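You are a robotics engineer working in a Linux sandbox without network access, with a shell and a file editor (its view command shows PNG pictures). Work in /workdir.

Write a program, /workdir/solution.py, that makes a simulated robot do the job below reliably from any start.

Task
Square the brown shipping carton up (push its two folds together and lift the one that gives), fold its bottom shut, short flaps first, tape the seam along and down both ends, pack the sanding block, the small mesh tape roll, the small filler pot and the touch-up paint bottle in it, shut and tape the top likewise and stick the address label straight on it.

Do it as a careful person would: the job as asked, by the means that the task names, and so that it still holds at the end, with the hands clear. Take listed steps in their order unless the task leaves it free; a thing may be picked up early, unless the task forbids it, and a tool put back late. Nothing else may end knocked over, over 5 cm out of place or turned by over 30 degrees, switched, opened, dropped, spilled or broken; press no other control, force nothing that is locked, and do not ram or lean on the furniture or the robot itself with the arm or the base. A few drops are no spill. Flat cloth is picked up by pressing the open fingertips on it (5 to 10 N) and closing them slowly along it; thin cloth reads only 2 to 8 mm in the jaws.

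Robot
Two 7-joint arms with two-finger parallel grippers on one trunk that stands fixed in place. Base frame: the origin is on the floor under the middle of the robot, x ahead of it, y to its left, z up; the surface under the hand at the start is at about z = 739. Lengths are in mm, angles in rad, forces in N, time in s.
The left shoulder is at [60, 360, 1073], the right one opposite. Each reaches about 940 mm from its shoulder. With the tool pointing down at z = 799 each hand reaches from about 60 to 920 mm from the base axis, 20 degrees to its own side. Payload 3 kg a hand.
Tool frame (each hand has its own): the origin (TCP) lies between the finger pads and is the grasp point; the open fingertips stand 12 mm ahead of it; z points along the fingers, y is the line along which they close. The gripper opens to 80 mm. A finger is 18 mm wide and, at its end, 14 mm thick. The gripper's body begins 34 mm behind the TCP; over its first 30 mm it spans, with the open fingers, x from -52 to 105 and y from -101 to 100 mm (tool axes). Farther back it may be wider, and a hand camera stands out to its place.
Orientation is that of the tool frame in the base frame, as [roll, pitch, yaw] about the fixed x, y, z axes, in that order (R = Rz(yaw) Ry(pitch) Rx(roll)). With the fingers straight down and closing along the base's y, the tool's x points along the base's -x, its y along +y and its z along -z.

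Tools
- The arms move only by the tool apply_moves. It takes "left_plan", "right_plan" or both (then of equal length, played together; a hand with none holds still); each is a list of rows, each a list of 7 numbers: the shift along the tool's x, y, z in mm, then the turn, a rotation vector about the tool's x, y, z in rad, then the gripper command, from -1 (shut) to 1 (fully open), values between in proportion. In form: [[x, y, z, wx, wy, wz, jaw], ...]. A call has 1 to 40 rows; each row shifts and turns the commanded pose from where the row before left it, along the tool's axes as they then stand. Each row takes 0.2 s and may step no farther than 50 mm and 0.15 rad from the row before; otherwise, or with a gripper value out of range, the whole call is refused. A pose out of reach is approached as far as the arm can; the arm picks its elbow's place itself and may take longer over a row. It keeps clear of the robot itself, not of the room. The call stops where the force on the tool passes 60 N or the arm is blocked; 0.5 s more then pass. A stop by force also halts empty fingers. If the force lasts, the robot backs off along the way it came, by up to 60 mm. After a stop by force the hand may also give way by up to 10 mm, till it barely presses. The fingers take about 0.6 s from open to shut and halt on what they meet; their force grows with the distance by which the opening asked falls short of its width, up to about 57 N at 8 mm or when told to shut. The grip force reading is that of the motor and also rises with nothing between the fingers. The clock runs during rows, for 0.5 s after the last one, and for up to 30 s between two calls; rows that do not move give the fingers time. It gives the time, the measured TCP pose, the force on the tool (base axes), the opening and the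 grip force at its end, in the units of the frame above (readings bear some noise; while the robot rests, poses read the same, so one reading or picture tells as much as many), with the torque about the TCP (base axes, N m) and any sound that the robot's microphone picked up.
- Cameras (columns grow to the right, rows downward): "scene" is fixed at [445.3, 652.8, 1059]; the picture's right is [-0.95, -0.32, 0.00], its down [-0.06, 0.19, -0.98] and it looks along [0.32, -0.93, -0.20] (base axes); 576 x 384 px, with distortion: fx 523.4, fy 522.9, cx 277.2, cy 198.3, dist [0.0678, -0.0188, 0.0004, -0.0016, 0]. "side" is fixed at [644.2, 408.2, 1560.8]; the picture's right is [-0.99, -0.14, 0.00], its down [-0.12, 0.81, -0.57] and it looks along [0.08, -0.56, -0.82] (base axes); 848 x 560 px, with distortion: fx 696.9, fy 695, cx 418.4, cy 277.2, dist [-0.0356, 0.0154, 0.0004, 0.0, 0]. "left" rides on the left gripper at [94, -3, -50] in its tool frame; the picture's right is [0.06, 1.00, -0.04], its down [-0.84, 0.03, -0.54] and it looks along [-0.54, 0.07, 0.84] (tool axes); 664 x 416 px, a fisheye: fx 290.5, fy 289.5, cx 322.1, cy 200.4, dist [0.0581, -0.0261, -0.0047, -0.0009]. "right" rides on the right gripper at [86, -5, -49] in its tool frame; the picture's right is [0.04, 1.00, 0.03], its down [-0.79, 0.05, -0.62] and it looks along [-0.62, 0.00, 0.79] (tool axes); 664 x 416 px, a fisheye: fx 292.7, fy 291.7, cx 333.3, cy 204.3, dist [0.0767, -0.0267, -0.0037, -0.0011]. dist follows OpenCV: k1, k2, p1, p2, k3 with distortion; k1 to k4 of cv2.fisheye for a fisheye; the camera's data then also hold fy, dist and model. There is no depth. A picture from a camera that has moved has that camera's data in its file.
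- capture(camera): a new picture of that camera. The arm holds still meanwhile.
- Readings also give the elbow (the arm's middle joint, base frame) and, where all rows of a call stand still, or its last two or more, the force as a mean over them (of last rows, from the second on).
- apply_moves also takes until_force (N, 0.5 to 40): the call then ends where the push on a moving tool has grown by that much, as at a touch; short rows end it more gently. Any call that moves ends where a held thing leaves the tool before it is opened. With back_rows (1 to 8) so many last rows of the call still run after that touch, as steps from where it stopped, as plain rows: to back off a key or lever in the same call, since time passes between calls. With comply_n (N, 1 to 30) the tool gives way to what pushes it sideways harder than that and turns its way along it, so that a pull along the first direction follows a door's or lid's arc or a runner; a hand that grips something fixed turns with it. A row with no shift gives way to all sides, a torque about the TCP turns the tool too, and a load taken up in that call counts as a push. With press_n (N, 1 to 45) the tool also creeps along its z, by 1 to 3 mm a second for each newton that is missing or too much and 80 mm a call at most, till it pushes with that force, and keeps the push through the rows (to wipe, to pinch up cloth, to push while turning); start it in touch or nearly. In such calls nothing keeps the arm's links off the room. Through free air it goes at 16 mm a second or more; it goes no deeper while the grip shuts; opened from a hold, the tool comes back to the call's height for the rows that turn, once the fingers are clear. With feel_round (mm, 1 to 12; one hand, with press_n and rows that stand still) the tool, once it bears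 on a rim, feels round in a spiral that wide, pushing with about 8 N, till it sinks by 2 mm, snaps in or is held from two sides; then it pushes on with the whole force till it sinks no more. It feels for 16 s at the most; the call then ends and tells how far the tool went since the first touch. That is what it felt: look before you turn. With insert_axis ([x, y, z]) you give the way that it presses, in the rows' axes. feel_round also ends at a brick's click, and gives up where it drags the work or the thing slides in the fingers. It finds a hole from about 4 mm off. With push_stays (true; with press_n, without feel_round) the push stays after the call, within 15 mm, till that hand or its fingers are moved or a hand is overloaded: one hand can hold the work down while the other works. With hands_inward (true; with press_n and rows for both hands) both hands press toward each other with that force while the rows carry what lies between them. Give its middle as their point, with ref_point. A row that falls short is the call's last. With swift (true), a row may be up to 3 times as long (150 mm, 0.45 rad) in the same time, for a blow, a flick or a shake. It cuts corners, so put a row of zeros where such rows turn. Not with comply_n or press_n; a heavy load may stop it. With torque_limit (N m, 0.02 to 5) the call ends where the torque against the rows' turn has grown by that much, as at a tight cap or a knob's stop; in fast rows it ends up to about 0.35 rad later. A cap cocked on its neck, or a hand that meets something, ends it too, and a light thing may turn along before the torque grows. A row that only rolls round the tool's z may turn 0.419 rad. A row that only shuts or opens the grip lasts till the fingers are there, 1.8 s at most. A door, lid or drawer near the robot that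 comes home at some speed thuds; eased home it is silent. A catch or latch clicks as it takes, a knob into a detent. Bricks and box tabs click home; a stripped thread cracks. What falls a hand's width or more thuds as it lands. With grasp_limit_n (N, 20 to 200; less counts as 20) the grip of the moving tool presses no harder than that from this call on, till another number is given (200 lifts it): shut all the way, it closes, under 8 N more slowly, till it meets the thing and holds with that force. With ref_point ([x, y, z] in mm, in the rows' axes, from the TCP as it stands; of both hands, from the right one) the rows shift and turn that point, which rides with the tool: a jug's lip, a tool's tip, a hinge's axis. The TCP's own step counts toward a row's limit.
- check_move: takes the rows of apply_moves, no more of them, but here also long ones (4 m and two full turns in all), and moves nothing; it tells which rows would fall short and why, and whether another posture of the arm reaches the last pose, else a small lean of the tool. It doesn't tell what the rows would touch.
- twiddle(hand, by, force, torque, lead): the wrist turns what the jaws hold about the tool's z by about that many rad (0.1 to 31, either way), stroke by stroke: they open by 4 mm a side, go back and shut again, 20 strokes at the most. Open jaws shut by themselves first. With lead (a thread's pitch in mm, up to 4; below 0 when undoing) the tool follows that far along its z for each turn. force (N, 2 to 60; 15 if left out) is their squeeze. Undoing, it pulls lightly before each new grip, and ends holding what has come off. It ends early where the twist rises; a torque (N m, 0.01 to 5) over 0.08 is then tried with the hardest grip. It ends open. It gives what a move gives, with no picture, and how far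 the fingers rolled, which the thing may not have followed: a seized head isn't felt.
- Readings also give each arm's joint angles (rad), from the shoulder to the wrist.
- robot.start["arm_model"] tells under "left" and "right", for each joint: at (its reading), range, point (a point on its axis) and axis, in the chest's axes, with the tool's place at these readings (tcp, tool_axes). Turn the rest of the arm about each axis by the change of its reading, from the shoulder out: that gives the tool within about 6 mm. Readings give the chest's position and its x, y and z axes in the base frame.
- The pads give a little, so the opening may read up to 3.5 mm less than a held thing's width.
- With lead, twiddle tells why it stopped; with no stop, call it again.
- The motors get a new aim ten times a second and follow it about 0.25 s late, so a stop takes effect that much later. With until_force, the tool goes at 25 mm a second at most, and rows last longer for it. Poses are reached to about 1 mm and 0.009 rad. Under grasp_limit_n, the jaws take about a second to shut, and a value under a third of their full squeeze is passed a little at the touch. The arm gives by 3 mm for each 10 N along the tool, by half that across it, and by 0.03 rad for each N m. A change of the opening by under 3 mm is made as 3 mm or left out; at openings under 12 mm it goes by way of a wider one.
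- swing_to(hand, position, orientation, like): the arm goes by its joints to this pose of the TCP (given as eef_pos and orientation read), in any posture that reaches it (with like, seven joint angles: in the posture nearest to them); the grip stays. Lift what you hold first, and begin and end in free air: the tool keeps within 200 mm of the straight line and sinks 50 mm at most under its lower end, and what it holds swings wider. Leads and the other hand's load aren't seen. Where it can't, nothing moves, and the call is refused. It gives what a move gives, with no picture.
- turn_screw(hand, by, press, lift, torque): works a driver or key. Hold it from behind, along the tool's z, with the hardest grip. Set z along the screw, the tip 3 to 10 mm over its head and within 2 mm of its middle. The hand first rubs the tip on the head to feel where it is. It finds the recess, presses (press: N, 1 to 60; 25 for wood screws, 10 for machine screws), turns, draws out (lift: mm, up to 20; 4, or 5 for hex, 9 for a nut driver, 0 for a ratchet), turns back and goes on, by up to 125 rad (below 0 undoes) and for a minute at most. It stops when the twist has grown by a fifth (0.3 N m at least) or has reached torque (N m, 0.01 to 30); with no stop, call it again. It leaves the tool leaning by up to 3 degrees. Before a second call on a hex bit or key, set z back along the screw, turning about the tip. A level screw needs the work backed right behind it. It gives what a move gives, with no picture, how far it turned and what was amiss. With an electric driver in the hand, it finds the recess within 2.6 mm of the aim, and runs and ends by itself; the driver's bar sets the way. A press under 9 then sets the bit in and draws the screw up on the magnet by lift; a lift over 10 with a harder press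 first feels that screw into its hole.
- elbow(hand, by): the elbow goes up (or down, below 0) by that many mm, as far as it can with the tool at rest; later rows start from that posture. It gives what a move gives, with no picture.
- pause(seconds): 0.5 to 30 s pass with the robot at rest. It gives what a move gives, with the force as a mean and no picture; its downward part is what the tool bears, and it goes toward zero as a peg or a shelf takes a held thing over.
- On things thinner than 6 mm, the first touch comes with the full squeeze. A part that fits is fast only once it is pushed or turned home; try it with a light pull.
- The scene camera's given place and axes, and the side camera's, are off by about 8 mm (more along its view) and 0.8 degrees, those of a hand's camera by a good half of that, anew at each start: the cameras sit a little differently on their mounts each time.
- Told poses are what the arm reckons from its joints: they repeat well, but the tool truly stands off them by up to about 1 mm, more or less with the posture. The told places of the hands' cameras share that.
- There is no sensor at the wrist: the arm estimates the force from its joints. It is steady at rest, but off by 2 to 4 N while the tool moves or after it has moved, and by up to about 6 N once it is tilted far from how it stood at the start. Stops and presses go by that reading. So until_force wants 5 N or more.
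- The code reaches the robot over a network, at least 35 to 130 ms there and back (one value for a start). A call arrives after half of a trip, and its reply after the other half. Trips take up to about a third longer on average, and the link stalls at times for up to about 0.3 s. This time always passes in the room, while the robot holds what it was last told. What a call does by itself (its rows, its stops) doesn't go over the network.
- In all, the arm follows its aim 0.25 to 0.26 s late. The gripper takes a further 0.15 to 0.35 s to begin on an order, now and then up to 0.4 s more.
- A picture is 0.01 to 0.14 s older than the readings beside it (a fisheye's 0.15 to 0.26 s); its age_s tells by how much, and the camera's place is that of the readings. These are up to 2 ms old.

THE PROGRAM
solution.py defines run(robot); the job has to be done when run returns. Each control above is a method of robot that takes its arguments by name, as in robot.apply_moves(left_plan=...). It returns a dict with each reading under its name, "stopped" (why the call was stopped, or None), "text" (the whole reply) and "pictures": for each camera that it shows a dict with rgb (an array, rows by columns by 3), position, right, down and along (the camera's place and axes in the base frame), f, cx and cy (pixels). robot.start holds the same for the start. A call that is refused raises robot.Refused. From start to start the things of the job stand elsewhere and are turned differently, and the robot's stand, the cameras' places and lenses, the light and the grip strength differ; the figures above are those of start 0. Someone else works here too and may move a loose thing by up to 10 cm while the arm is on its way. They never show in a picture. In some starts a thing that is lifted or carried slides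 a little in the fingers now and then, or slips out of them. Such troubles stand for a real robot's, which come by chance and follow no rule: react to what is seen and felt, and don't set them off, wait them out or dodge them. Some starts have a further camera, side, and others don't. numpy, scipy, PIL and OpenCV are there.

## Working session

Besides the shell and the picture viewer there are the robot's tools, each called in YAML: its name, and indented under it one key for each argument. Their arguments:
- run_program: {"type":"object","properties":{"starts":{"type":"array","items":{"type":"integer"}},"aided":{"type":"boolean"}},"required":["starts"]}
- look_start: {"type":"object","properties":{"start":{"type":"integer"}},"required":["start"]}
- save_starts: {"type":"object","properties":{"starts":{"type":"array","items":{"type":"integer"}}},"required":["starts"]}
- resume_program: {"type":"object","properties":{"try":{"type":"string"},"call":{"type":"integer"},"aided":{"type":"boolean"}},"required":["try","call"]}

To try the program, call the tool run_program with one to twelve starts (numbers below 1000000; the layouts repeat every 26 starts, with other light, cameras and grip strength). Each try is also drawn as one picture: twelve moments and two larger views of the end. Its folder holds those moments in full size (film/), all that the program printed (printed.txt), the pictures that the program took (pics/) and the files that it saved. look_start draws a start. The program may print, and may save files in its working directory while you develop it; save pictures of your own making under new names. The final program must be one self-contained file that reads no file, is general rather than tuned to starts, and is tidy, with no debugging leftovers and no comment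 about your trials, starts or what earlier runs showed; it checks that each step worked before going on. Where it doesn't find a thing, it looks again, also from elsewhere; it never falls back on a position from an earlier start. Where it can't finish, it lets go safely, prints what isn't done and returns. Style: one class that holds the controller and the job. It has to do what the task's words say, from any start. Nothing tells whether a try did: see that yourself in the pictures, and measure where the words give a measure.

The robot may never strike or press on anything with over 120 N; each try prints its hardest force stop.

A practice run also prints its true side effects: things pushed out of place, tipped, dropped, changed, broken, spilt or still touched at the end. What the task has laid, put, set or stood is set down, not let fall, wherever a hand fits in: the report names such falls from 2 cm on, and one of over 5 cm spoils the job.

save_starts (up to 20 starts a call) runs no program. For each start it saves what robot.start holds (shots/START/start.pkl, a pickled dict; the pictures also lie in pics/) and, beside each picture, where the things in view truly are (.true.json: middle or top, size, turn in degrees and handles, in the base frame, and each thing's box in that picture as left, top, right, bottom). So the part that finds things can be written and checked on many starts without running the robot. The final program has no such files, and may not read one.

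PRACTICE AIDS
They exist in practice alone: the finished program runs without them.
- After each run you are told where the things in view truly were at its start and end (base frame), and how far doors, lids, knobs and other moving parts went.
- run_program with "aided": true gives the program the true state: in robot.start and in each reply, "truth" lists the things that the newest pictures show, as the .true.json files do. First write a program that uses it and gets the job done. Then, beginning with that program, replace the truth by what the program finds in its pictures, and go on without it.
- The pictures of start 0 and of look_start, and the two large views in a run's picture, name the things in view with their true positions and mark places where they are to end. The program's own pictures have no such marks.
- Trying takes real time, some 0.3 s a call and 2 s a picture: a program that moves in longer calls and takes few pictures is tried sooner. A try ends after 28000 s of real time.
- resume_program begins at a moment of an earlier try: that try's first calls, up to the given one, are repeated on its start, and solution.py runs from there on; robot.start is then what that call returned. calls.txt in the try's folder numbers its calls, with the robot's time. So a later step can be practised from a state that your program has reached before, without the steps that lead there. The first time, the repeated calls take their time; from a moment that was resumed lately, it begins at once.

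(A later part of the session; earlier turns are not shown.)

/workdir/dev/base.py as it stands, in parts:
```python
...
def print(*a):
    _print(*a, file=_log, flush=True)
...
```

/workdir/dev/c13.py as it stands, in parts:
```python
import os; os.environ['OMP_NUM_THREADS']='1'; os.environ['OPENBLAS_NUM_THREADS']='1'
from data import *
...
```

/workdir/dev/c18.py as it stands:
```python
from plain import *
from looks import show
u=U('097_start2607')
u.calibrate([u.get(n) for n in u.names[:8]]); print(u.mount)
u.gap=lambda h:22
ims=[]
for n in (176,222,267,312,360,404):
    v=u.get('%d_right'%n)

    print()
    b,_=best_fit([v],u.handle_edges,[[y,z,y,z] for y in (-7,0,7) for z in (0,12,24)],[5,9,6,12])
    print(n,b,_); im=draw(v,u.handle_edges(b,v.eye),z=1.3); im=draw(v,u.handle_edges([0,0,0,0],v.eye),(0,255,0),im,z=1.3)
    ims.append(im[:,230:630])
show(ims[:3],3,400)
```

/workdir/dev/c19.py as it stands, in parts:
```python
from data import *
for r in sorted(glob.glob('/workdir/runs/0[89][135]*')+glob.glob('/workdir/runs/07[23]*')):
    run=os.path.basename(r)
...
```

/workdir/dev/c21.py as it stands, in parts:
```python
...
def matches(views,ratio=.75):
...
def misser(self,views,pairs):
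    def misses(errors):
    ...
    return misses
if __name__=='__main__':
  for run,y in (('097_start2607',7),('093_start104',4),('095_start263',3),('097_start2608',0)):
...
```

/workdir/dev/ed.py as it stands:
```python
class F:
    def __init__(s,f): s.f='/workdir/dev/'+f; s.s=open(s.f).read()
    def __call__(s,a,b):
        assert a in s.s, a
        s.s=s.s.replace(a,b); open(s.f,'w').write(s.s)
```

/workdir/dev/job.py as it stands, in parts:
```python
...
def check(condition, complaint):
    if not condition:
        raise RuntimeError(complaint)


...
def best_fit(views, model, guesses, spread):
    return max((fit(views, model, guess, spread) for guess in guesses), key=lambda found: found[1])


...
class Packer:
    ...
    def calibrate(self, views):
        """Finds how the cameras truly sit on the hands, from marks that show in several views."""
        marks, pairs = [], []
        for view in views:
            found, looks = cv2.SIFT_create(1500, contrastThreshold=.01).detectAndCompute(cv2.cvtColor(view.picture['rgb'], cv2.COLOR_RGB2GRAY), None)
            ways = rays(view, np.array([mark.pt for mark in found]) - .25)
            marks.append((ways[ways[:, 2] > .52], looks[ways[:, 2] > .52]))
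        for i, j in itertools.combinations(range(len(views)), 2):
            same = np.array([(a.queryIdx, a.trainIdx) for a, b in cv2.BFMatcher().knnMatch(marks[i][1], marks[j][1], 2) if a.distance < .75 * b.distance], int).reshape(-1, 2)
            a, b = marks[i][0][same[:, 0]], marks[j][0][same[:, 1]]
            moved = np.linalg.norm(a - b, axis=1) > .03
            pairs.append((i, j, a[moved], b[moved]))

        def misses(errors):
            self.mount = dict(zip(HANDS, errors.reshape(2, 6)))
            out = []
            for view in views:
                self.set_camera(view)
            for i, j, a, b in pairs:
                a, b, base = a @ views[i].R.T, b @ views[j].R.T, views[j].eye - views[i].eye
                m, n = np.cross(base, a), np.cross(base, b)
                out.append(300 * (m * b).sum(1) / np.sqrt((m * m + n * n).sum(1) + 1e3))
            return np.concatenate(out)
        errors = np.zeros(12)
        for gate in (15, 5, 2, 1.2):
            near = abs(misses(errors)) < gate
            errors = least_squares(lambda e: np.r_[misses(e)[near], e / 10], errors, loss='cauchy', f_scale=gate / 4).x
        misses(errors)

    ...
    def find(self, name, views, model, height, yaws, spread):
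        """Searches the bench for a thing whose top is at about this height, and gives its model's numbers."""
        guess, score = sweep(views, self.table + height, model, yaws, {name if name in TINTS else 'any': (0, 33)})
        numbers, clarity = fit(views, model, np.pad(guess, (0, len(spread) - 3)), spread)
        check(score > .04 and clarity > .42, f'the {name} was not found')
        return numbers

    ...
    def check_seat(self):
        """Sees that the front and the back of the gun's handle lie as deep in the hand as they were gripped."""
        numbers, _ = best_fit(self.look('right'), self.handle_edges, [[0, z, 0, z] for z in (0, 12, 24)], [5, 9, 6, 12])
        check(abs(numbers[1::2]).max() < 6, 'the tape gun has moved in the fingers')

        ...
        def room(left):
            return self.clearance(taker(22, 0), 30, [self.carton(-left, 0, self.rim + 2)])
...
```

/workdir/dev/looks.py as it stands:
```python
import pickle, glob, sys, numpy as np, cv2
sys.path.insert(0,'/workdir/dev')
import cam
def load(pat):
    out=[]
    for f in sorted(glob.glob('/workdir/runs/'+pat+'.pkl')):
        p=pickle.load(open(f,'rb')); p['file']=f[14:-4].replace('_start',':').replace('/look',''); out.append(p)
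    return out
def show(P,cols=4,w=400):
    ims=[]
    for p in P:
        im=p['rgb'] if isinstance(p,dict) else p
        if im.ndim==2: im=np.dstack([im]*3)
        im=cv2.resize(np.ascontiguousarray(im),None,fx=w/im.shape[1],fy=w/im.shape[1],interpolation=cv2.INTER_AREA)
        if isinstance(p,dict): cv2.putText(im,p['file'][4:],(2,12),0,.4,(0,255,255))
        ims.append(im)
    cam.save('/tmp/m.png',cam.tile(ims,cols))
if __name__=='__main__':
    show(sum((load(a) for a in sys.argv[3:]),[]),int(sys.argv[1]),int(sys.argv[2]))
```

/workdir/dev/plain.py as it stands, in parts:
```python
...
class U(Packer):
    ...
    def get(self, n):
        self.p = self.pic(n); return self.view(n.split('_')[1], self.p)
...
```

```bash
cd /workdir/dev && cat > c22.py <<'EOF'
from c21 import *
for run in ('097_start2607','093_start104'):
    u=U(run); V=[u.get(n) for n in u.names[:8]]; N,P=matches(V); misses=misser(u,V,P)
    errors=np.zeros(12)
    for gate in (15,5,2,1.2):
        near=abs(misses(errors))<gate
        S=least_squares(lambda e: np.r_[misses(e)[near], e / 10], errors, loss='cauchy', f_scale=gate / 4); errors=S.x
        print(gate,errors[6:],S.nfev,S.status,'jac max',abs(S.jac).max(0),S.optimality)
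    m=misses(errors); J=np.array([(misses(errors+d*.01)-m)/.01 for d in np.eye(12)]); print(abs(J[:,near]).max(1))
import scipy; print(scipy.__version__)
EOF
python3 c22.py
```

```text
15 [ 0.7 -0.2  0.8 -1.  -4.1 -3.6] 16 2 jac max [1.  0.6 0.5 0.4 0.4 0.3 9.7 7.9 4.4 0.4 0.4 0.3] 0.003054566027967054
5 [ 0.6 -0.7  1.6 -1.3 -3.7 -4.2] 6 2 jac max [0.9 0.5 0.4 0.4 0.4 0.3 9.6 7.8 4.4 0.4 0.4 0.3] 0.0006176022837200978
2 [ 0.7 -0.4  1.2 -1.2 -3.6 -4.3] 6 2 jac max [0.9 0.4 0.3 0.3 0.4 0.3 9.3 7.1 4.  0.4 0.4 0.3] 0.00018657521680204292
1.2 [ 0.7 -0.3  1.  -1.1 -3.5 -4.4] 6 2 jac max [0.8 0.4 0.2 0.3 0.4 0.3 6.1 7.6 4.2 0.3 0.4 0.3] 0.00027211747831071276
[1.  0.6 0.5 0.4 0.4 0.3 9.7 8.  4.5 0.4 0.4 0.3]
15 [-2.5 -6.   7.2 -2.4 -2.7  6.9] 10 2 jac max [1.7 0.7 0.5 0.4 0.4 0.3 1.2 2.3 1.6 0.4 0.4 0.4] 0.0007728766506356344
5 [-2.4 -3.9  5.6 -1.2 -3.4  6. ] 9 2 jac max [1.6 0.6 0.4 0.3 0.4 0.3 0.6 0.4 0.3 0.4 0.4 0.4] 0.00036589217477944747
2 [-2.7 -3.3  5.3 -0.8 -3.4  5.8] 7 2 jac max [1.6 0.6 0.4 0.3 0.4 0.3 0.5 0.4 0.3 0.3 0.4 0.3] 0.00011225789101931838
1.2 [-2.8 -3.   5.1 -0.6 -3.4  5.8] 8 2 jac max [1.4 0.6 0.4 0.3 0.4 0.3 0.4 0.4 0.3 0.3 0.4 0.3] 4.396835816478095e-05
[1.7 0.6 0.5 0.4 0.4 0.3 0.6 0.5 0.3 0.4 0.4 0.4]
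1.16.1
```

```bash
cd /workdir/dev && cat > c23.py <<'EOF'
import os; os.environ['OMP_NUM_THREADS']='1'; os.environ['OPENBLAS_NUM_THREADS']='1'
from c21 import *
from multiprocessing import Pool
cv2.setNumThreads(0)
def solve(misses,x0,gates=(15,5,2,1.2)):
    errors=np.array(x0,float)
    for gate in gates:
        near=abs(misses(errors))<gate
        errors=least_squares(lambda e: np.r_[misses(e)[near], e / 10], errors, loss='cauchy', f_scale=gate / 4).x
    return errors
def cost(misses,e): return np.log1p((np.minimum(abs(misses(e)),3)/.3)**2).sum()
def do(run):
    try: u=U(run)
    except Exception: return
    V=[u.get(n) for n in u.names[:8]]; N,P=matches(V)
    s=''.join(n.split('_')[1][0] for n in u.names); k=s.find('llrrrl')
    if k<0 or int(u.names[0].split('_')[0])>8: return
    Q=[]
    for i,j,a,b in P:
        keep=150*np.linalg.norm(a@V[i].R.T-b@V[j].R.T,axis=1)<np.linalg.norm(V[i].eye-V[j].eye)+10
        Q.append((i,j,a[keep],b[keep]))
    m0,m1=misser(u,V,P),misser(u,V,Q)
    E=[solve(m0,np.zeros(12)),solve(m1,np.zeros(12))]
    rnd=np.random.default_rng(0)
    E.append(min([E[1]]+[solve(m1,rnd.normal(0,5,12)) for _ in range(5)],key=lambda e:cost(m1,e)))
    u.gap=lambda h:22; out=[]
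    for e in E:
        c=cost(m1,e); v=u.get(u.names[k+4])
        b,q=best_fit([v],u.handle_edges,[[y,0,y,0] for y in (-7,0,7)],[5,9,6,12])
        out.append([b[::2].mean(),b[1::2].mean(),c-cost(m1,E[2]),abs(e-E[2])[:3].max(),abs(e-E[2])[6:9].max()])
    return run,np.array(out)
if __name__=='__main__':
    runs=[os.path.basename(r) for p in sys.argv[1:] for r in sorted(glob.glob('/workdir/runs/'+p))]
    with Pool() as P: R=[r for r in P.map(do,runs,1) if r]
    A=np.array([a for _,a in R]); np.set_printoptions(precision=2)
    print(len(R),'y mean',A[:,:,0].mean(0),'sd',A[:,:,0].std(0),'max',abs(A[:,:,0]).max(0))
    np.set_printoptions(precision=1)
    for run,a in R:
        if abs(a[:,0]-.5).max()>1.5 or a[:,3:].max()>1.5: print(run,'y',a[:,0],'z',a[:,1],'cost',a[:2,2],'dL',a[:2,3],'dR',a[:2,4])
EOF
time timeout 570 python3 c23.py '081*' '083*' '093*' '095*' '096*' '097*'
```

```text
50 y mean [1.01 1.08 1.08] sd [1.26 0.69 0.69] max [3.67 2.51 2.51]
081_start43 y [3.3 1.6 1.6] z [-0.9 -0.9 -0.9] cost [15.4  0. ] dL [0.2 0. ] dR [2. 0.]
083_start79 y [1.7 1.5 1.5] z [-0.8 -0.8 -0.8] cost [81.5  0. ] dL [0.6 0. ] dR [2. 0.]
083_start81 y [2.3 2.4 2.4] z [-0.4 -0.3 -0.3] cost [0.8 0. ] dL [0. 0.] dR [0.2 0. ]
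083_start82 y [2.  2.1 2.1] z [1.4 1.4 1.4] cost [0.5 0. ] dL [0.2 0. ] dR [0.1 0. ]
093_start104 y [2.1 2.1 2.1] z [1.2 1.2 1.2] cost [0.2 0. ] dL [0.2 0. ] dR [0. 0.]
093_start114 y [3.7 2.4 2.4] z [0.5 0.2 0.2] cost [15.5  0. ] dL [0.3 0. ] dR [1.3 0. ]
095_start263 y [3.3 0.6 0.6] z [-0.  -0.2 -0.2] cost [46.1  0. ] dL [0.2 0. ] dR [2.7 0. ]
095_start268 y [2.2 2.2 2.2] z [0.7 0.8 0.8] cost [1.1 0. ] dL [0.1 0. ] dR [0. 0.]
095_start272 y [2.6 1.6 1.6] z [-0.3 -0.5 -0.5] cost [8.3 0. ] dL [0.2 0. ] dR [1. 0.]
095_start276 y [-0.7  1.   1. ] z [2.2 2.  2. ] cost [33.  0.] dL [0.2 0. ] dR [1.7 0. ]
096_start2602 y [-1.2 -0.1 -0.1] z [-0.3 -0.2 -0.2] cost [16.9  0. ] dL [0.4 0. ] dR [1.2 0. ]
096_start2615 y [2.1 2.1 2.1] z [1.3 1.3 1.3] cost [-0.  0.] dL [0. 0.] dR [0. 0.]
096_start2624 y [3.6 2.5 2.5] z [2.4 2.4 2.4] cost [7.5 0. ] dL [0.2 0. ] dR [1.2 0. ]
097_start2603 y [2.4 2.4 2.4] z [0.6 0.6 0.6] cost [0. 0.] dL [0. 0.] dR [0. 0.]
097_start2613 y [-2.6  1.   1. ] z [-1.4 -0.5 -0.5] cost [54.1  0. ] dL [1.1 0. ] dR [3.8 0. ]
097_start2616 y [-1.4  0.9  0.9] z [1.6 0.6 0.6] cost [45.3  0.2] dL [0.3 0. ] dR [2.7 0. ]
real	2m23.202s
user	4m36.210s
sys	0m6.013s
```

```bash
cd /workdir/dev && PYTHONPATH=. python3 - <<'EOF'
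from ed import F
rep=F('job.py')
rep("""            moved = np.linalg.norm(a - b, axis=1) > .03
            pairs.append((i, j, a[moved], b[moved]))
""","""            # Marks that ride with the camera, or would lie within 150 mm of it, are no marks in the room.
            parallax = np.linalg.norm(a @ views[i].R.T - b @ views[j].R.T, axis=1)
            sound = (np.linalg.norm(a - b, axis=1) > .03) & (150 * parallax < np.linalg.norm(views[i].eye - views[j].eye) + 10)
            pairs.append((i, j, a[sound], b[sound]))
""")
rep("[[0, z, 0, z] for z in (0, 12, 24)]","[[y, z, y, z] for y in (-6, 0, 6) for z in (0, 12, 24)]")
rep("check(abs(numbers[1::2]).max() < 6, ","check(abs(numbers[1::2]).max() < 6 + self.attempt, ")
EOF
python3 c18.py | grep .; cd ..; python3 dev/verify.py '097_start26[01][23689]' && cp /tmp/m.png /tmp/m1.png && python3 dev/verify.py '097_start26[12][0357]' && cp /tmp/m.png /tmp/m2.png; python3 - <<'EOF'
import cv2
for k in (1,2):
    a=cv2.imread(f'/tmp/m{k}.png'); cv2.imwrite(f'/tmp/m{k}.png',cv2.resize(a,None,fx=.7,fy=.7,interpolation=cv2.INTER_AREA))
EOF
```

```text
{'left': array([ 0.5, -2.5, -7.8,  0.7, -2.1, -0.1]), 'right': array([-6.6,  1.7,  2.1, -0.1, -0.8, -3. ])}
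176 [ 0.1 -1.6  0.  -1.9] 0.8345362774560899
222 [ 0.1 -2.6  0.1 -2.9] 0.7876651476139064
267 [-0.  -2.6  0.4 -2.9] 0.808878355200389
312 [ 0.1 -2.7  0.2 -4.7] 0.8034801822322035
360 [-0.  -2.4  0.2 -3. ] 0.8062387155486059
404 [ 0.2 -2.   0.1 -2.2] 0.8267796808834987
097_start2603 ['239_left.png', '609_left.png']
097_start2608 ['271_left.png', '595_left.png']
097_start2609 ['302_left.png', '625_left.png']
097_start2612 ['273_left.png', '678_left.png']
097_start2613 ['273_left.png', '597_left.png']
097_start2616 ['244_left.png', '569_left.png']
097_start2618 ['235_left.png', '560_left.png']
097_start2613 ['273_left.png', '597_left.png']
097_start2617 ['238_left.png', '612_left.png']
097_start2620 ['269_left.png', '590_left.png']
097_start2623 ['275_left.png', '635_left.png']
097_start2625 ['236_left.png', '611_left.png']
```

View /tmp/m1.png

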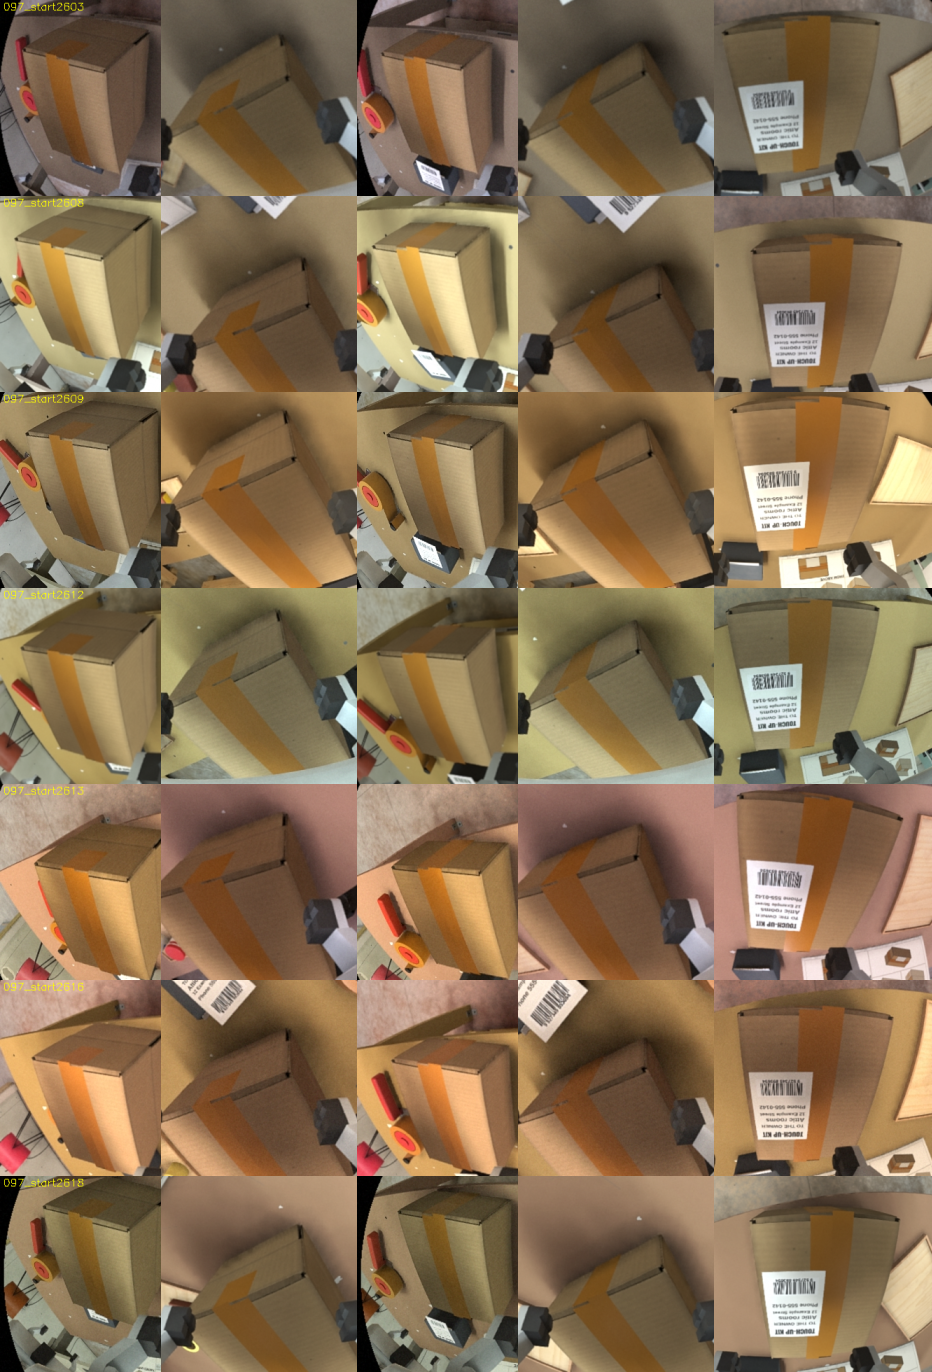

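View /tmp/m2.png

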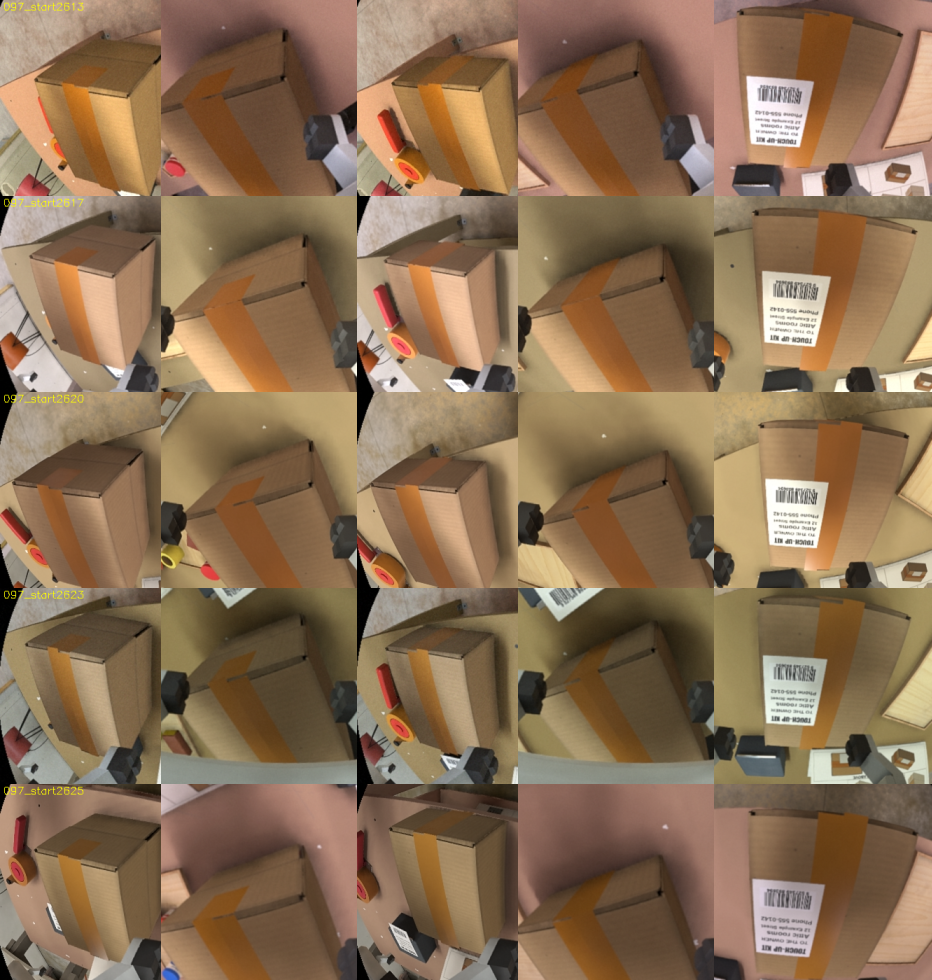

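```bash
cd /workdir && diff dev/job.py dev/job_096.py; cmp solution.py dev/job_096.py; wc -l dev/job.py; ls
```

```text
428,431c428,429
<             # Marks that ride with the camera, or would lie within 150 mm of it, are no marks in the room.
<             parallax = np.linalg.norm(a @ views[i].R.T - b @ views[j].R.T, axis=1)
<             sound = (np.linalg.norm(a - b, axis=1) > .03) & (150 * parallax < np.linalg.norm(views[i].eye - views[j].eye) + 10)
<             pairs.append((i, j, a[sound], b[sound]))
---
>             moved = np.linalg.norm(a - b, axis=1) > .03
>             pairs.append((i, j, a[moved], b[moved]))
856,857c854,855
<         numbers, _ = best_fit(self.look('right'), self.handle_edges, [[y, z, y, z] for y in (-6, 0, 6) for z in (0, 12, 24)], [5, 9, 6, 12])
<         check(abs(numbers[1::2]).max() < 6 + self.attempt, 'the tape gun has moved in the fingers')
---
>         numbers, _ = best_fit(self.look('right'), self.handle_edges, [[0, z, 0, z] for z in (0, 12, 24)], [5, 9, 6, 12])
>         check(abs(numbers[1::2]).max() < 6, 'the tape gun has moved in the fingers')
1150 dev/job.py
brief.sh
dev
last.sh
mk.py
montage.py
pics
pics.sh
runs
shots
show.sh
solution.py
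start0
tail.sh
```

```bash
cd /workdir && sed -n 1,420p dev/job.py
```

```text
"""Squares a flat carton up, shuts and tapes its bottom, packs it, shuts and tapes its top, and labels it.

Things are found by fitting their edges to the pictures of the two hand cameras. Most moves are laid out in the
carton's frame: u to the robot's right, v away from it along the seam, heights over the bench. Units are mm, degrees and N.
"""
import itertools
import re
from contextlib import suppress
from functools import partial
from types import SimpleNamespace as Thing

import cv2
import numpy as np
from scipy.ndimage import gaussian_filter, gaussian_filter1d
from scipy.optimize import least_squares
from scipy.signal import fftconvolve
from scipy.spatial.transform import Rotation

UP = np.array([0., 0., 1.])
HANDS = ('left', 'right')
FLAPS = ('left', 'far', 'right', 'near')
WORK_YAW = -10
# Heights of the upper flaps' hinges: while the carton stands on its open top flaps, and once it stands on its bottom.
UPSIDE_DOWN, UPRIGHT = 186, 103
# The label's height on its feeder, and the tray's rough half sides.
FEEDER, TRAY = 75, np.array([95, 147])
# The tape gun's roller in the frame of the hand that holds it.
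ROLLER = np.array([-175, -33.5, 0])
# Rough width, length and height of the goods.
SIZES = {'roll': (57, 57, 48), 'bottle': (48, 48, 62), 'pot': (56, 56, 52), 'block': (52, 90, 26)}
# Colours: log red over green, log blue over green, and their spreads.
TINTS = {'roll': (.07, -.6, .12, .22), 'bottle': (-.42, .5, .3, .25), 'pot': (1, -.02, .3, .22), 'block': (.51, -.19, .14, .16),
         'tape gun': (.85, -.1, .35, .22), 'label': (0, 0, .12, .15), 'white': (.02, -.06, .12, .18), 'any': (0, 0, 99, 99)}
# Where the cameras are moved on a first, second, ... attempt.
ELSEWHERE = np.array([(0, 0, 0), (-40, 50, 25), (20, -45, 10), (-70, -20, 50), (10, 70, 40), (-20, -30, 30)])


def check(condition, complaint):
    if not condition:
        raise RuntimeError(complaint)


# ---- geometry

def unit(v):
    v = np.asarray(v, float)
    return v / np.linalg.norm(v)


def sin(deg):
    return np.sin(np.radians(deg))


def cos(deg):
    return np.cos(np.radians(deg))


def rot(axis, deg):
    return Rotation.from_rotvec(unit(axis) * np.radians(deg)).as_matrix()


def pose(point, R, tip=(0, 0, 0)):
    """The pose with axes R that brings its own point `tip` to `point`."""
    T = np.eye(4)
    T[:3, :3] = R
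    T[:3, 3] = point - R @ np.asarray(tip, float)
    return T


def axes(z, x):
    z = unit(z)
    x = unit(np.asarray(x) - z * np.dot(x, z))
    return np.column_stack([x, np.cross(z, x), z])


def between(A, B, s):
    w = Rotation.from_matrix(A[:3, :3].T @ B[:3, :3]).as_rotvec()
    return pose(A[:3, 3] * (1 - s) + B[:3, 3] * s, A[:3, :3] @ Rotation.from_rotvec(w * s).as_matrix())


def shifted(T, by):
    return pose(T[:3, 3] + by, T[:3, :3])


def apart(A, B):
    return np.linalg.norm(A[:3, 3] - B[:3, 3]), Rotation.from_matrix(A[:3, :3].T @ B[:3, :3]).magnitude()


def outside(offsets, yaw, half):
    """How far these offsets from a rectangle's middle lie outside of it, seen from above; below zero within it."""
    d = abs(offsets @ rot(UP, yaw))[..., :2] - half
    return np.linalg.norm(np.maximum(d, 0), axis=-1) + np.minimum(d.max(axis=-1), 0)


# ---- pictures

def pixels(view, points):
    """Where these points show in a fisheye picture; far outside of it if they don't."""
    p = (np.asarray(points, float) - view.eye) @ view.R
    r = np.hypot(p[..., 0], p[..., 1]) + 1e-9
    t = np.arctan2(r, p[..., 2])
    spread = np.where(t < 1.03, t * np.polyval(view.lens, t * t), 9)
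    return (p[..., :2] * (spread / r)[..., None] * view.f + view.c).astype(np.float32)


def rays(view, places):
    """The directions, in the camera's axes, of these places in its picture."""
    a = (np.asarray(places, float) - view.c) / view.f
    spread = np.linalg.norm(a, axis=-1, keepdims=True) + 1e-9
    t = np.linspace(0, 1.2, 200)
    t = np.interp(spread, t * np.polyval(view.lens, t * t), t)
    return np.concatenate([a / spread * np.sin(t), np.cos(t)], -1)


def sample(image, places):
    return cv2.remap(image, places.astype(np.float32), None, cv2.INTER_LINEAR)


def outline(points):
    """A line through these points, as short strokes."""
    return np.stack([points[:-1], points[1:]], 1)


def box(middle, sides, eye, count=6):
    """The edges of a box with these three half sides; those hidden from the eye are NaN."""
    seen, edges = np.linalg.solve(np.transpose(sides), eye - middle), []
    for i, s, t in itertools.product(range(3), (-1, 1), (-1, 1)):
        centre = middle + s * sides[i - 1] + t * sides[i - 2] + (0 if max(s * seen[i - 1], t * seen[i - 2]) > 1 else np.nan)
        edges.append(outline(np.linspace(centre - sides[i], centre + sides[i], count + 1)))
    return np.concatenate(edges)


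def ring(middle, a, b, first=0, last=360, count=20):
    angles = np.linspace(first, last, count + 1)[:, None]
    return outline(middle + cos(angles) * a + sin(angles) * b)


def drum(middle, half, radius, eye):
    """The silhouette of a cylinder whose axis reaches `half` to either side of its middle."""
    half = half * np.sign((eye - middle) @ half)
    side = radius * unit(np.cross(half, eye - middle))
    front = np.cross(side, unit(half))
    limit = np.degrees(np.arccos(min(radius ** 2 / ((eye - middle) @ front), 1)))
    flanks = [outline(middle + cos(limit) * front + s * sin(limit) * side + np.linspace(-half, half, 6)) for s in (-1, 1)]
    return np.concatenate([ring(middle + half, front, side, limit, 360 - limit, 12), ring(middle - half, front, side, -limit, limit, 8), *flanks])


def likeness(tone, tint):
    """From 0 to 1, how near these colours are to a thing's: log red and blue over green, and their spreads."""
    return np.exp(-.5 * (((tone[..., 1:] / 2 - tint[:2]) / tint[2:]) ** 2).sum(-1))


def shows_paper(view, point):
    """Whether something white lies at this point."""
    patch = np.stack(np.meshgrid(range(-28, 29, 4), range(-28, 29, 4), [0]), -1)[:, :, 0]
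    blue = sample(view.tone, pixels(view, point + patch)) @ [1, -1 / 6, 1 / 3]
    return np.percentile(blue, 80) > np.median(view.tone[view.clear > 0, 0]) + .25


def edge_profiles(view, strokes, reach):
    """How clear an edge the view shows along each stroke, moved sideways by -reach to reach pixels."""
    way = strokes[:, 1] - strokes[:, 0]
    normal = way[:, ::-1] * [1, -1] / np.linalg.norm(way, axis=1, keepdims=True)
    places = np.linspace(strokes[:, 0], strokes[:, 1], 8, axis=1)[:, :, None] + np.arange(-reach, reach + 1)[:, None] * normal[:, None, None]
    tone, clear = (sample(image, places.reshape(len(way), -1, 2)).reshape(*places.shape[:3], -1) for image in (view.tone, view.clear))
    step = np.linalg.norm(np.gradient(tone.mean(1), axis=1), axis=2)
    around = gaussian_filter1d(step, 5, axis=1)
    return (step - around) / (around + .012) * clear.min((1, 3)), normal


def fit(views, model, guess, spread):
    """The numbers, within their spread of the guess, for which the model's edges show best; and how clearly they do."""
    best, spread, random = np.array(guess, float), np.array(spread, float), np.random.default_rng(0)
    for share in (1, .3, .1, .03):
        trials = random.uniform(-share, share, (int(3000 + 27000 * share), len(best))).astype(np.float32)
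        trials[0] = 0
        scores, count = -(((best - guess) / spread + trials) ** 2).sum(1), 0
        for view in views:
            strokes = np.array([pixels(view, model(best + d, view.eye)) for d in [0 * spread, *np.diag(spread / 100)]])
            usable = np.isfinite(strokes).all((0, 2, 3)) & (np.linalg.norm(strokes[0, :, 0] - strokes[0, :, 1], axis=1) > 2.5)
            usable &= sample(view.clear, np.nan_to_num(strokes[0])).all(1)
            if usable.any():
                strokes = strokes[:, usable]
                moves = 100 * (strokes[1:] - strokes[0]).mean(2)
                reach = int(min(share * np.linalg.norm(moves, axis=2).sum(0).max(), 250)) + 12
                profiles, normal = edge_profiles(view, strokes[0], reach)
                for profile, move in zip(gaussian_filter1d(profiles, reach / 40, axis=1), (moves * normal).sum(2).T):
                    scores += np.interp(trials @ move, np.arange(-reach, reach + 1), profile)
                count += usable.sum()
        best += trials[scores.argmax()] * spread
    return best, scores.max() / (count + 8)


def best_fit(views, model, guesses, spread):
    return max((fit(views, model, guess, spread) for guess in guesses), key=lambda found: found[1])


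def sweep(views, height, model, yaws, patches, step=3):
    """Searches the whole bench, at this height, for the model's outline from above; patches gives tints, and between which radii they lie."""
    xs, ys = np.arange(420, 1050, step), np.arange(-860, 640, step)
    plane = np.stack(np.meshgrid(xs, ys, [height]), -1)[:, :, 0]
    edges, alike, weights = 0, 0, .5
    for view in views:
        places = pixels(view, plane)
        tone = sample(view.tone, places)
        weight = cv2.erode(sample(view.clear, places), None) * np.minimum(350 / np.linalg.norm(plane - view.eye, axis=2), 1) ** 3
        down, along = np.gradient(tone, axis=(0, 1))
        slope = ((along + 1j * down) ** 2).sum(2)
        edges, weights = edges + weight * slope / (abs(slope) + .002), weights + weight
        alike = alike + weight * [likeness(tone, TINTS[tint]) for tint in patches]
    radius = step * np.hypot(*np.mgrid[-15:16, -15:16])
    rings = [(radius >= inner) & (radius <= outer) for inner, outer in patches.values()]
    alike = np.prod([cv2.filter2D(share, -1, mask / mask.sum()) for share, mask in zip(alike / weights, rings)], axis=0).clip(0) ** (1 / len(rings))
    best, edges = (-1, None), gaussian_filter(edges / weights, .8)
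    for yaw in yaws:
        strokes = model((0, 0, yaw), np.array([1, 1, 1e6])) @ [1, 1j, 0] / step
        strokes = strokes[abs(strokes[:, 1] - strokes[:, 0]) > .5]
        way, dots = strokes[:, 1] - strokes[:, 0], np.linspace(*strokes.T, 30).round()
        rows, columns = int(abs(dots.imag).max()), int(abs(dots.real).max())
        stencil = np.zeros((2 * rows + 1, 2 * columns + 1), complex)
        np.add.at(stencil, (rows - dots.imag.astype(int), columns - dots.real.astype(int)), -way.conj() ** 2 / abs(way))
        score = fftconvolve(edges, stencil / abs(stencil).sum(), 'same').real * alike
        row, column = np.unravel_index(score.argmax(), score.shape)
        best = max(best, (score.max(), [xs[column], ys[row], yaw]))
    return best[::-1]


class Packer:
    def __init__(self, robot):
        self.robot = robot
        self.now = robot.start
        self.heard = []
        self.jaw = {h: 80. for h in HANDS}
        self.aim = {h: self.at(h) for h in HANDS}
        self.unsure = {h: False for h in HANDS}
        self.arms = robot.start['arm_model']
        self.shoulder = {h: np.add(robot.start['chest position'], self.arms[h]['point'][0]) for h in HANDS}
        self.mount = {h: np.zeros(6) for h in HANDS}
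        self.attempt = 0
        self.table = 739.
        self.rim = UPSIDE_DOWN
        self.packed = {}
        self.roller = None

    def steps(self):
        return [('squaring the carton up', self.erect),
                ('standing it on its top', self.stand),
                ('folding its bottom', self.fold),
                ('taping its bottom', partial(self.insist, self.seal)),
                ('turning it over', self.turn_over),
                ('packing the goods', self.pack),
                ('folding its top', self.fold),
                ('taping its top', partial(self.insist, self.seal)),
                ('sticking the label on', partial(self.insist, self.label))]

    def work(self):
        steps = self.steps()
        for done, (_, step) in enumerate(steps):
            try:
                step()
            except Exception as trouble:
                print(f'Stopped: {trouble}. Not done:', ', '.join(name for name, _ in steps[done:]))
                return self.let_go()
        print('The carton is packed, taped and labelled.')

    def insist(self, step, *args):
        """Does a step that begins by looking; if it fails, lets go and starts it over, looking from elsewhere."""
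        for self.attempt in range(len(ELSEWHERE)):
            try:
                return step(*args)
            except RuntimeError as trouble:
                if self.attempt == len(ELSEWHERE) - 1:
                    raise
                print(f'Trying again: {trouble}.')
                self.let_go()

    def let_go(self):
        """Gets both hands up and clear of the work; a held tape gun is laid back first, and a held good set down."""
        if self.gap('right') < 12:
            self.roller = None
        for hand in HANDS[::-1]:
            try:
                T = self.aim[hand]
                if hand == 'right' and self.roller is not None:
                    T = shifted(T, max(self.table + self.rim + 40 - T[2] @ [*self.roller, 1], 0) * UP)
                    with suppress(RuntimeError):
                        self.go(right=[T, shifted(T, 120 * self.u)], speed=100)
                    self.return_gun()
                else:
                    if hand == 'left' and self.jaw[hand] == 0 and self.gap(hand) > 15:
                        self.go(left=shifted(T, (self.table + 14 - T[2, 3]) * UP), until_force=7)
                    self.go(jaw={hand: min(self.gap(hand) + 15, 80)}, wait=3)
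                    T = shifted(T, max(self.table + 300 - T[2, 3], 0) * UP)
                    outward = max(100 - T[1, 3], 0) if hand == 'left' else min(-340 - T[1, 3], 0)
                    self.go(**{hand: [T, shifted(T, [0, outward, 0])]}, speed=100)
            except (RuntimeError, self.robot.Refused) as trouble:
                print(f'While letting go: {trouble}.')

    # ---- moving

    def call(self, name, **args):
        reply = getattr(self.robot, name)(**args)
        if 'left_eef_pos' in reply:
            self.now = reply
        self.heard += re.findall(r'\b(?:rip|snap)\b', reply['text'])
        return reply

    def at(self, hand):
        return pose(np.array(self.now[hand + '_eef_pos']), Rotation.from_euler('xyz', self.now[hand + '_orientation']).as_matrix())

    def force(self, hand):
        return np.array(self.now[hand + '_contact_force'])

    def gap(self, hand):
        return self.now[hand + '_finger_gap']

    def give(self, hand):
        """How far the hand is pushed off its aim."""
        return (self.at(hand) - self.aim[hand])[:3, 3]

    def stretch(self, T, hand='left'):
        """The distance from shoulder to wrist that this pose takes of the arm, which has 719 mm."""
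        x, y, z = (T[:3, 3] - self.shoulder[hand]) @ T[:3, :3]
        return np.hypot(np.hypot(x, y) - 88, z - 210)

    def go(self, left=None, right=None, jaw=None, speed=240., turn=.74, wait=0, **options):
        """Moves the hands through their poses in step, with the jaws' openings in mm; tells if a touch that was asked for ended it."""
        ways = {h: p if isinstance(p, list) else [p] for h, p in zip(HANDS, (left, right)) if p is not None}
        for h in jaw or {}:
            self.jaw[h] = jaw[h]
            ways.setdefault(h, [self.aim[h]])
        track = [{h: self.aim[h] for h in ways}]
        for i in range(max(map(len, ways.values()))):
            legs = {h: (track[-1][h], way[min(i, len(way) - 1)]) for h, way in ways.items()}
            far, angle = np.max([apart(*leg) for leg in legs.values()], axis=0)
            n = max(1, int(np.ceil(max(far / speed, angle / turn) * 5 - 1e-6)))
            track += [{h: between(*leg, (k + 1) / n) for h, leg in legs.items()} for k in range(n)]
        goal, track = track[-1], track[1:] + track[-1:] * wait
        for _ in range(5):
            while track:
                track = self.follow(track, options)
                if self.now['stopped']:
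                    check('until_force' in options, self.now['stopped'])
                    return True
            far, angle = np.max([apart(self.aim[h], T) for h, T in goal.items()], axis=0)
            if far > 8 or angle > .06:
                track = [goal]
        check(far < 40, 'a pose is out of reach')
        return False

    def follow(self, track, options):
        """Goes along the track as far as one call can, up to the first row that falls short; gives the rest of the track."""
        ways, plans = {h: [self.aim[h]] for h in track[0]}, {h + '_plan': [] for h in track[0]}
        for poses, (h, way) in itertools.product(track[:40], ways.items()):
            far, angle = apart(way[-1], poses[h])
            way.append(between(way[-1], poses[h], 1 / max(1, far / 49, angle / .149)))
            step = np.linalg.inv(way[-2]) @ way[-1]
            plans[h + '_plan'].append(np.r_[step[:3, 3], Rotation.from_matrix(step[:3, :3]).as_rotvec(), self.jaw[h] / 40 - 1].tolist())
        count = min([len(way) - 1, *map(int, re.findall(r'fall short: row (\d+)', self.call('check_move', **plans)['text']))])
        reply = self.call('apply_moves', **{name: rows[:count] for name, rows in plans.items()}, **options)
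        for h, way in ways.items():
            load = np.linalg.norm(self.force(h))
            cut_short = bool(reply['stopped']) or h + ' hand out of reach' in reply['text'] or apart(self.at(h), way[count])[0] > 5 + load
            self.aim[h] = self.at(h) if cut_short or self.unsure[h] and load < 4 else way[count]
            self.unsure[h] = cut_short or self.unsure[h] and (load >= 4 or apart(way[0], way[count])[0] < 15)
        return track[count:]

    def unwind(self, hand, T):
        """Brings an arm that has wound itself up to this pose, and there back into its plain posture, if it can."""
        angles = self.now[hand + '_joint angles']
        if abs(angles[2]) > .45 or abs(angles[4]) > 1:
            self.go(**{hand: T})
            x, y, _ = T[:3, 3] - self.shoulder[hand]
            like = [float(np.arctan2(y, x) * np.sign(self.arms[hand]['axis'][0][2])), .2, 0, 2, 0, 1, 0]
            with suppress(self.robot.Refused):
                self.call('swing_to', hand=hand, position=T[:3, 3].tolist(), orientation=Rotation.from_matrix(T[:3, :3]).as_euler('xyz').tolist(), like=like)

    def both(self, way, **options):
        """Moves both hands; way(side) gives the left one's poses for -1, the right one's for 1."""
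        return self.go(way(-1), way(1), **options)

    def touch(self, hand, T):
        """Feels its way down to about this pose, backs off, and tells how far above the pose it met something."""
        check(self.go(**{hand: shifted(T, -12 * UP)}, speed=12, until_force=6), f'the {hand} hand felt no bench')
        level = self.at(hand)[2, 3] - T[2, 3]
        self.go(**{hand: shifted(T, (level + 20) * UP)})
        return level

    def bear(self, hand, push):
        """Lowers a hand that rests on the carton till it presses with about this force."""
        for _ in range(4):
            missing = push - self.force(hand)[2]
            if missing > 3:
                self.go(**{hand: shifted(self.aim[hand], -missing / 3.5 * UP)}, speed=20)
        check(self.force(hand)[2] > push / 2, f"the {hand} hand doesn't feel the carton")

    # ---- seeing

    def set_camera(self, view):
        picture, error = view.picture, self.mount[view.hand]
        R = np.column_stack([picture[k] for k in ('right', 'down', 'along')])
        view.eye, view.R = picture['position'] + R @ error[:3], R @ Rotation.from_rotvec(error[3:] / 600).as_matrix()

    def view(self, hand, picture):
        """A picture made ready for measuring; `clear` is where neither the fingers nor the lens's rim are in the way."""
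        view = Thing(hand=hand, picture=picture, f=np.array([picture['f'], picture['fy']]), c=np.array([picture['cx'], picture['cy']]), lens=[*picture['dist'][::-1], 1])
        self.set_camera(view)
        red, green, blue = cv2.split(np.log(cv2.GaussianBlur(picture['rgb'].astype(np.float32), None, .7) + 8))
        view.tone = cv2.merge([(red + green + blue) / 3, 2 * (red - green), 2 * (blue - green)])
        clear = (rays(view, np.stack(np.indices(red.shape)[::-1], -1))[..., 2] > .55).astype(np.uint8)
        for s in (-1, 1):
            finger = np.array([(x, s * (self.gap(hand) / 2 + y), z, 1) for x in (-11, 11) for y, z in ((0, 13), (15, 13), (24, -12), (27, -22), (0, -22), (0, -30))])
            corners = pixels(view, finger @ self.at(hand)[:3].T).astype(np.int32)
            cv2.fillConvexPoly(clear, cv2.convexHull(corners[abs(corners).max(1) < 900]), 0)
        view.clear = cv2.erode(clear, np.ones((7, 7)), borderValue=0)
        return view

    def calibrate(self, views):
        """Finds how the cameras truly sit on the hands, from marks that show in several views."""
        marks, pairs = [], []
```

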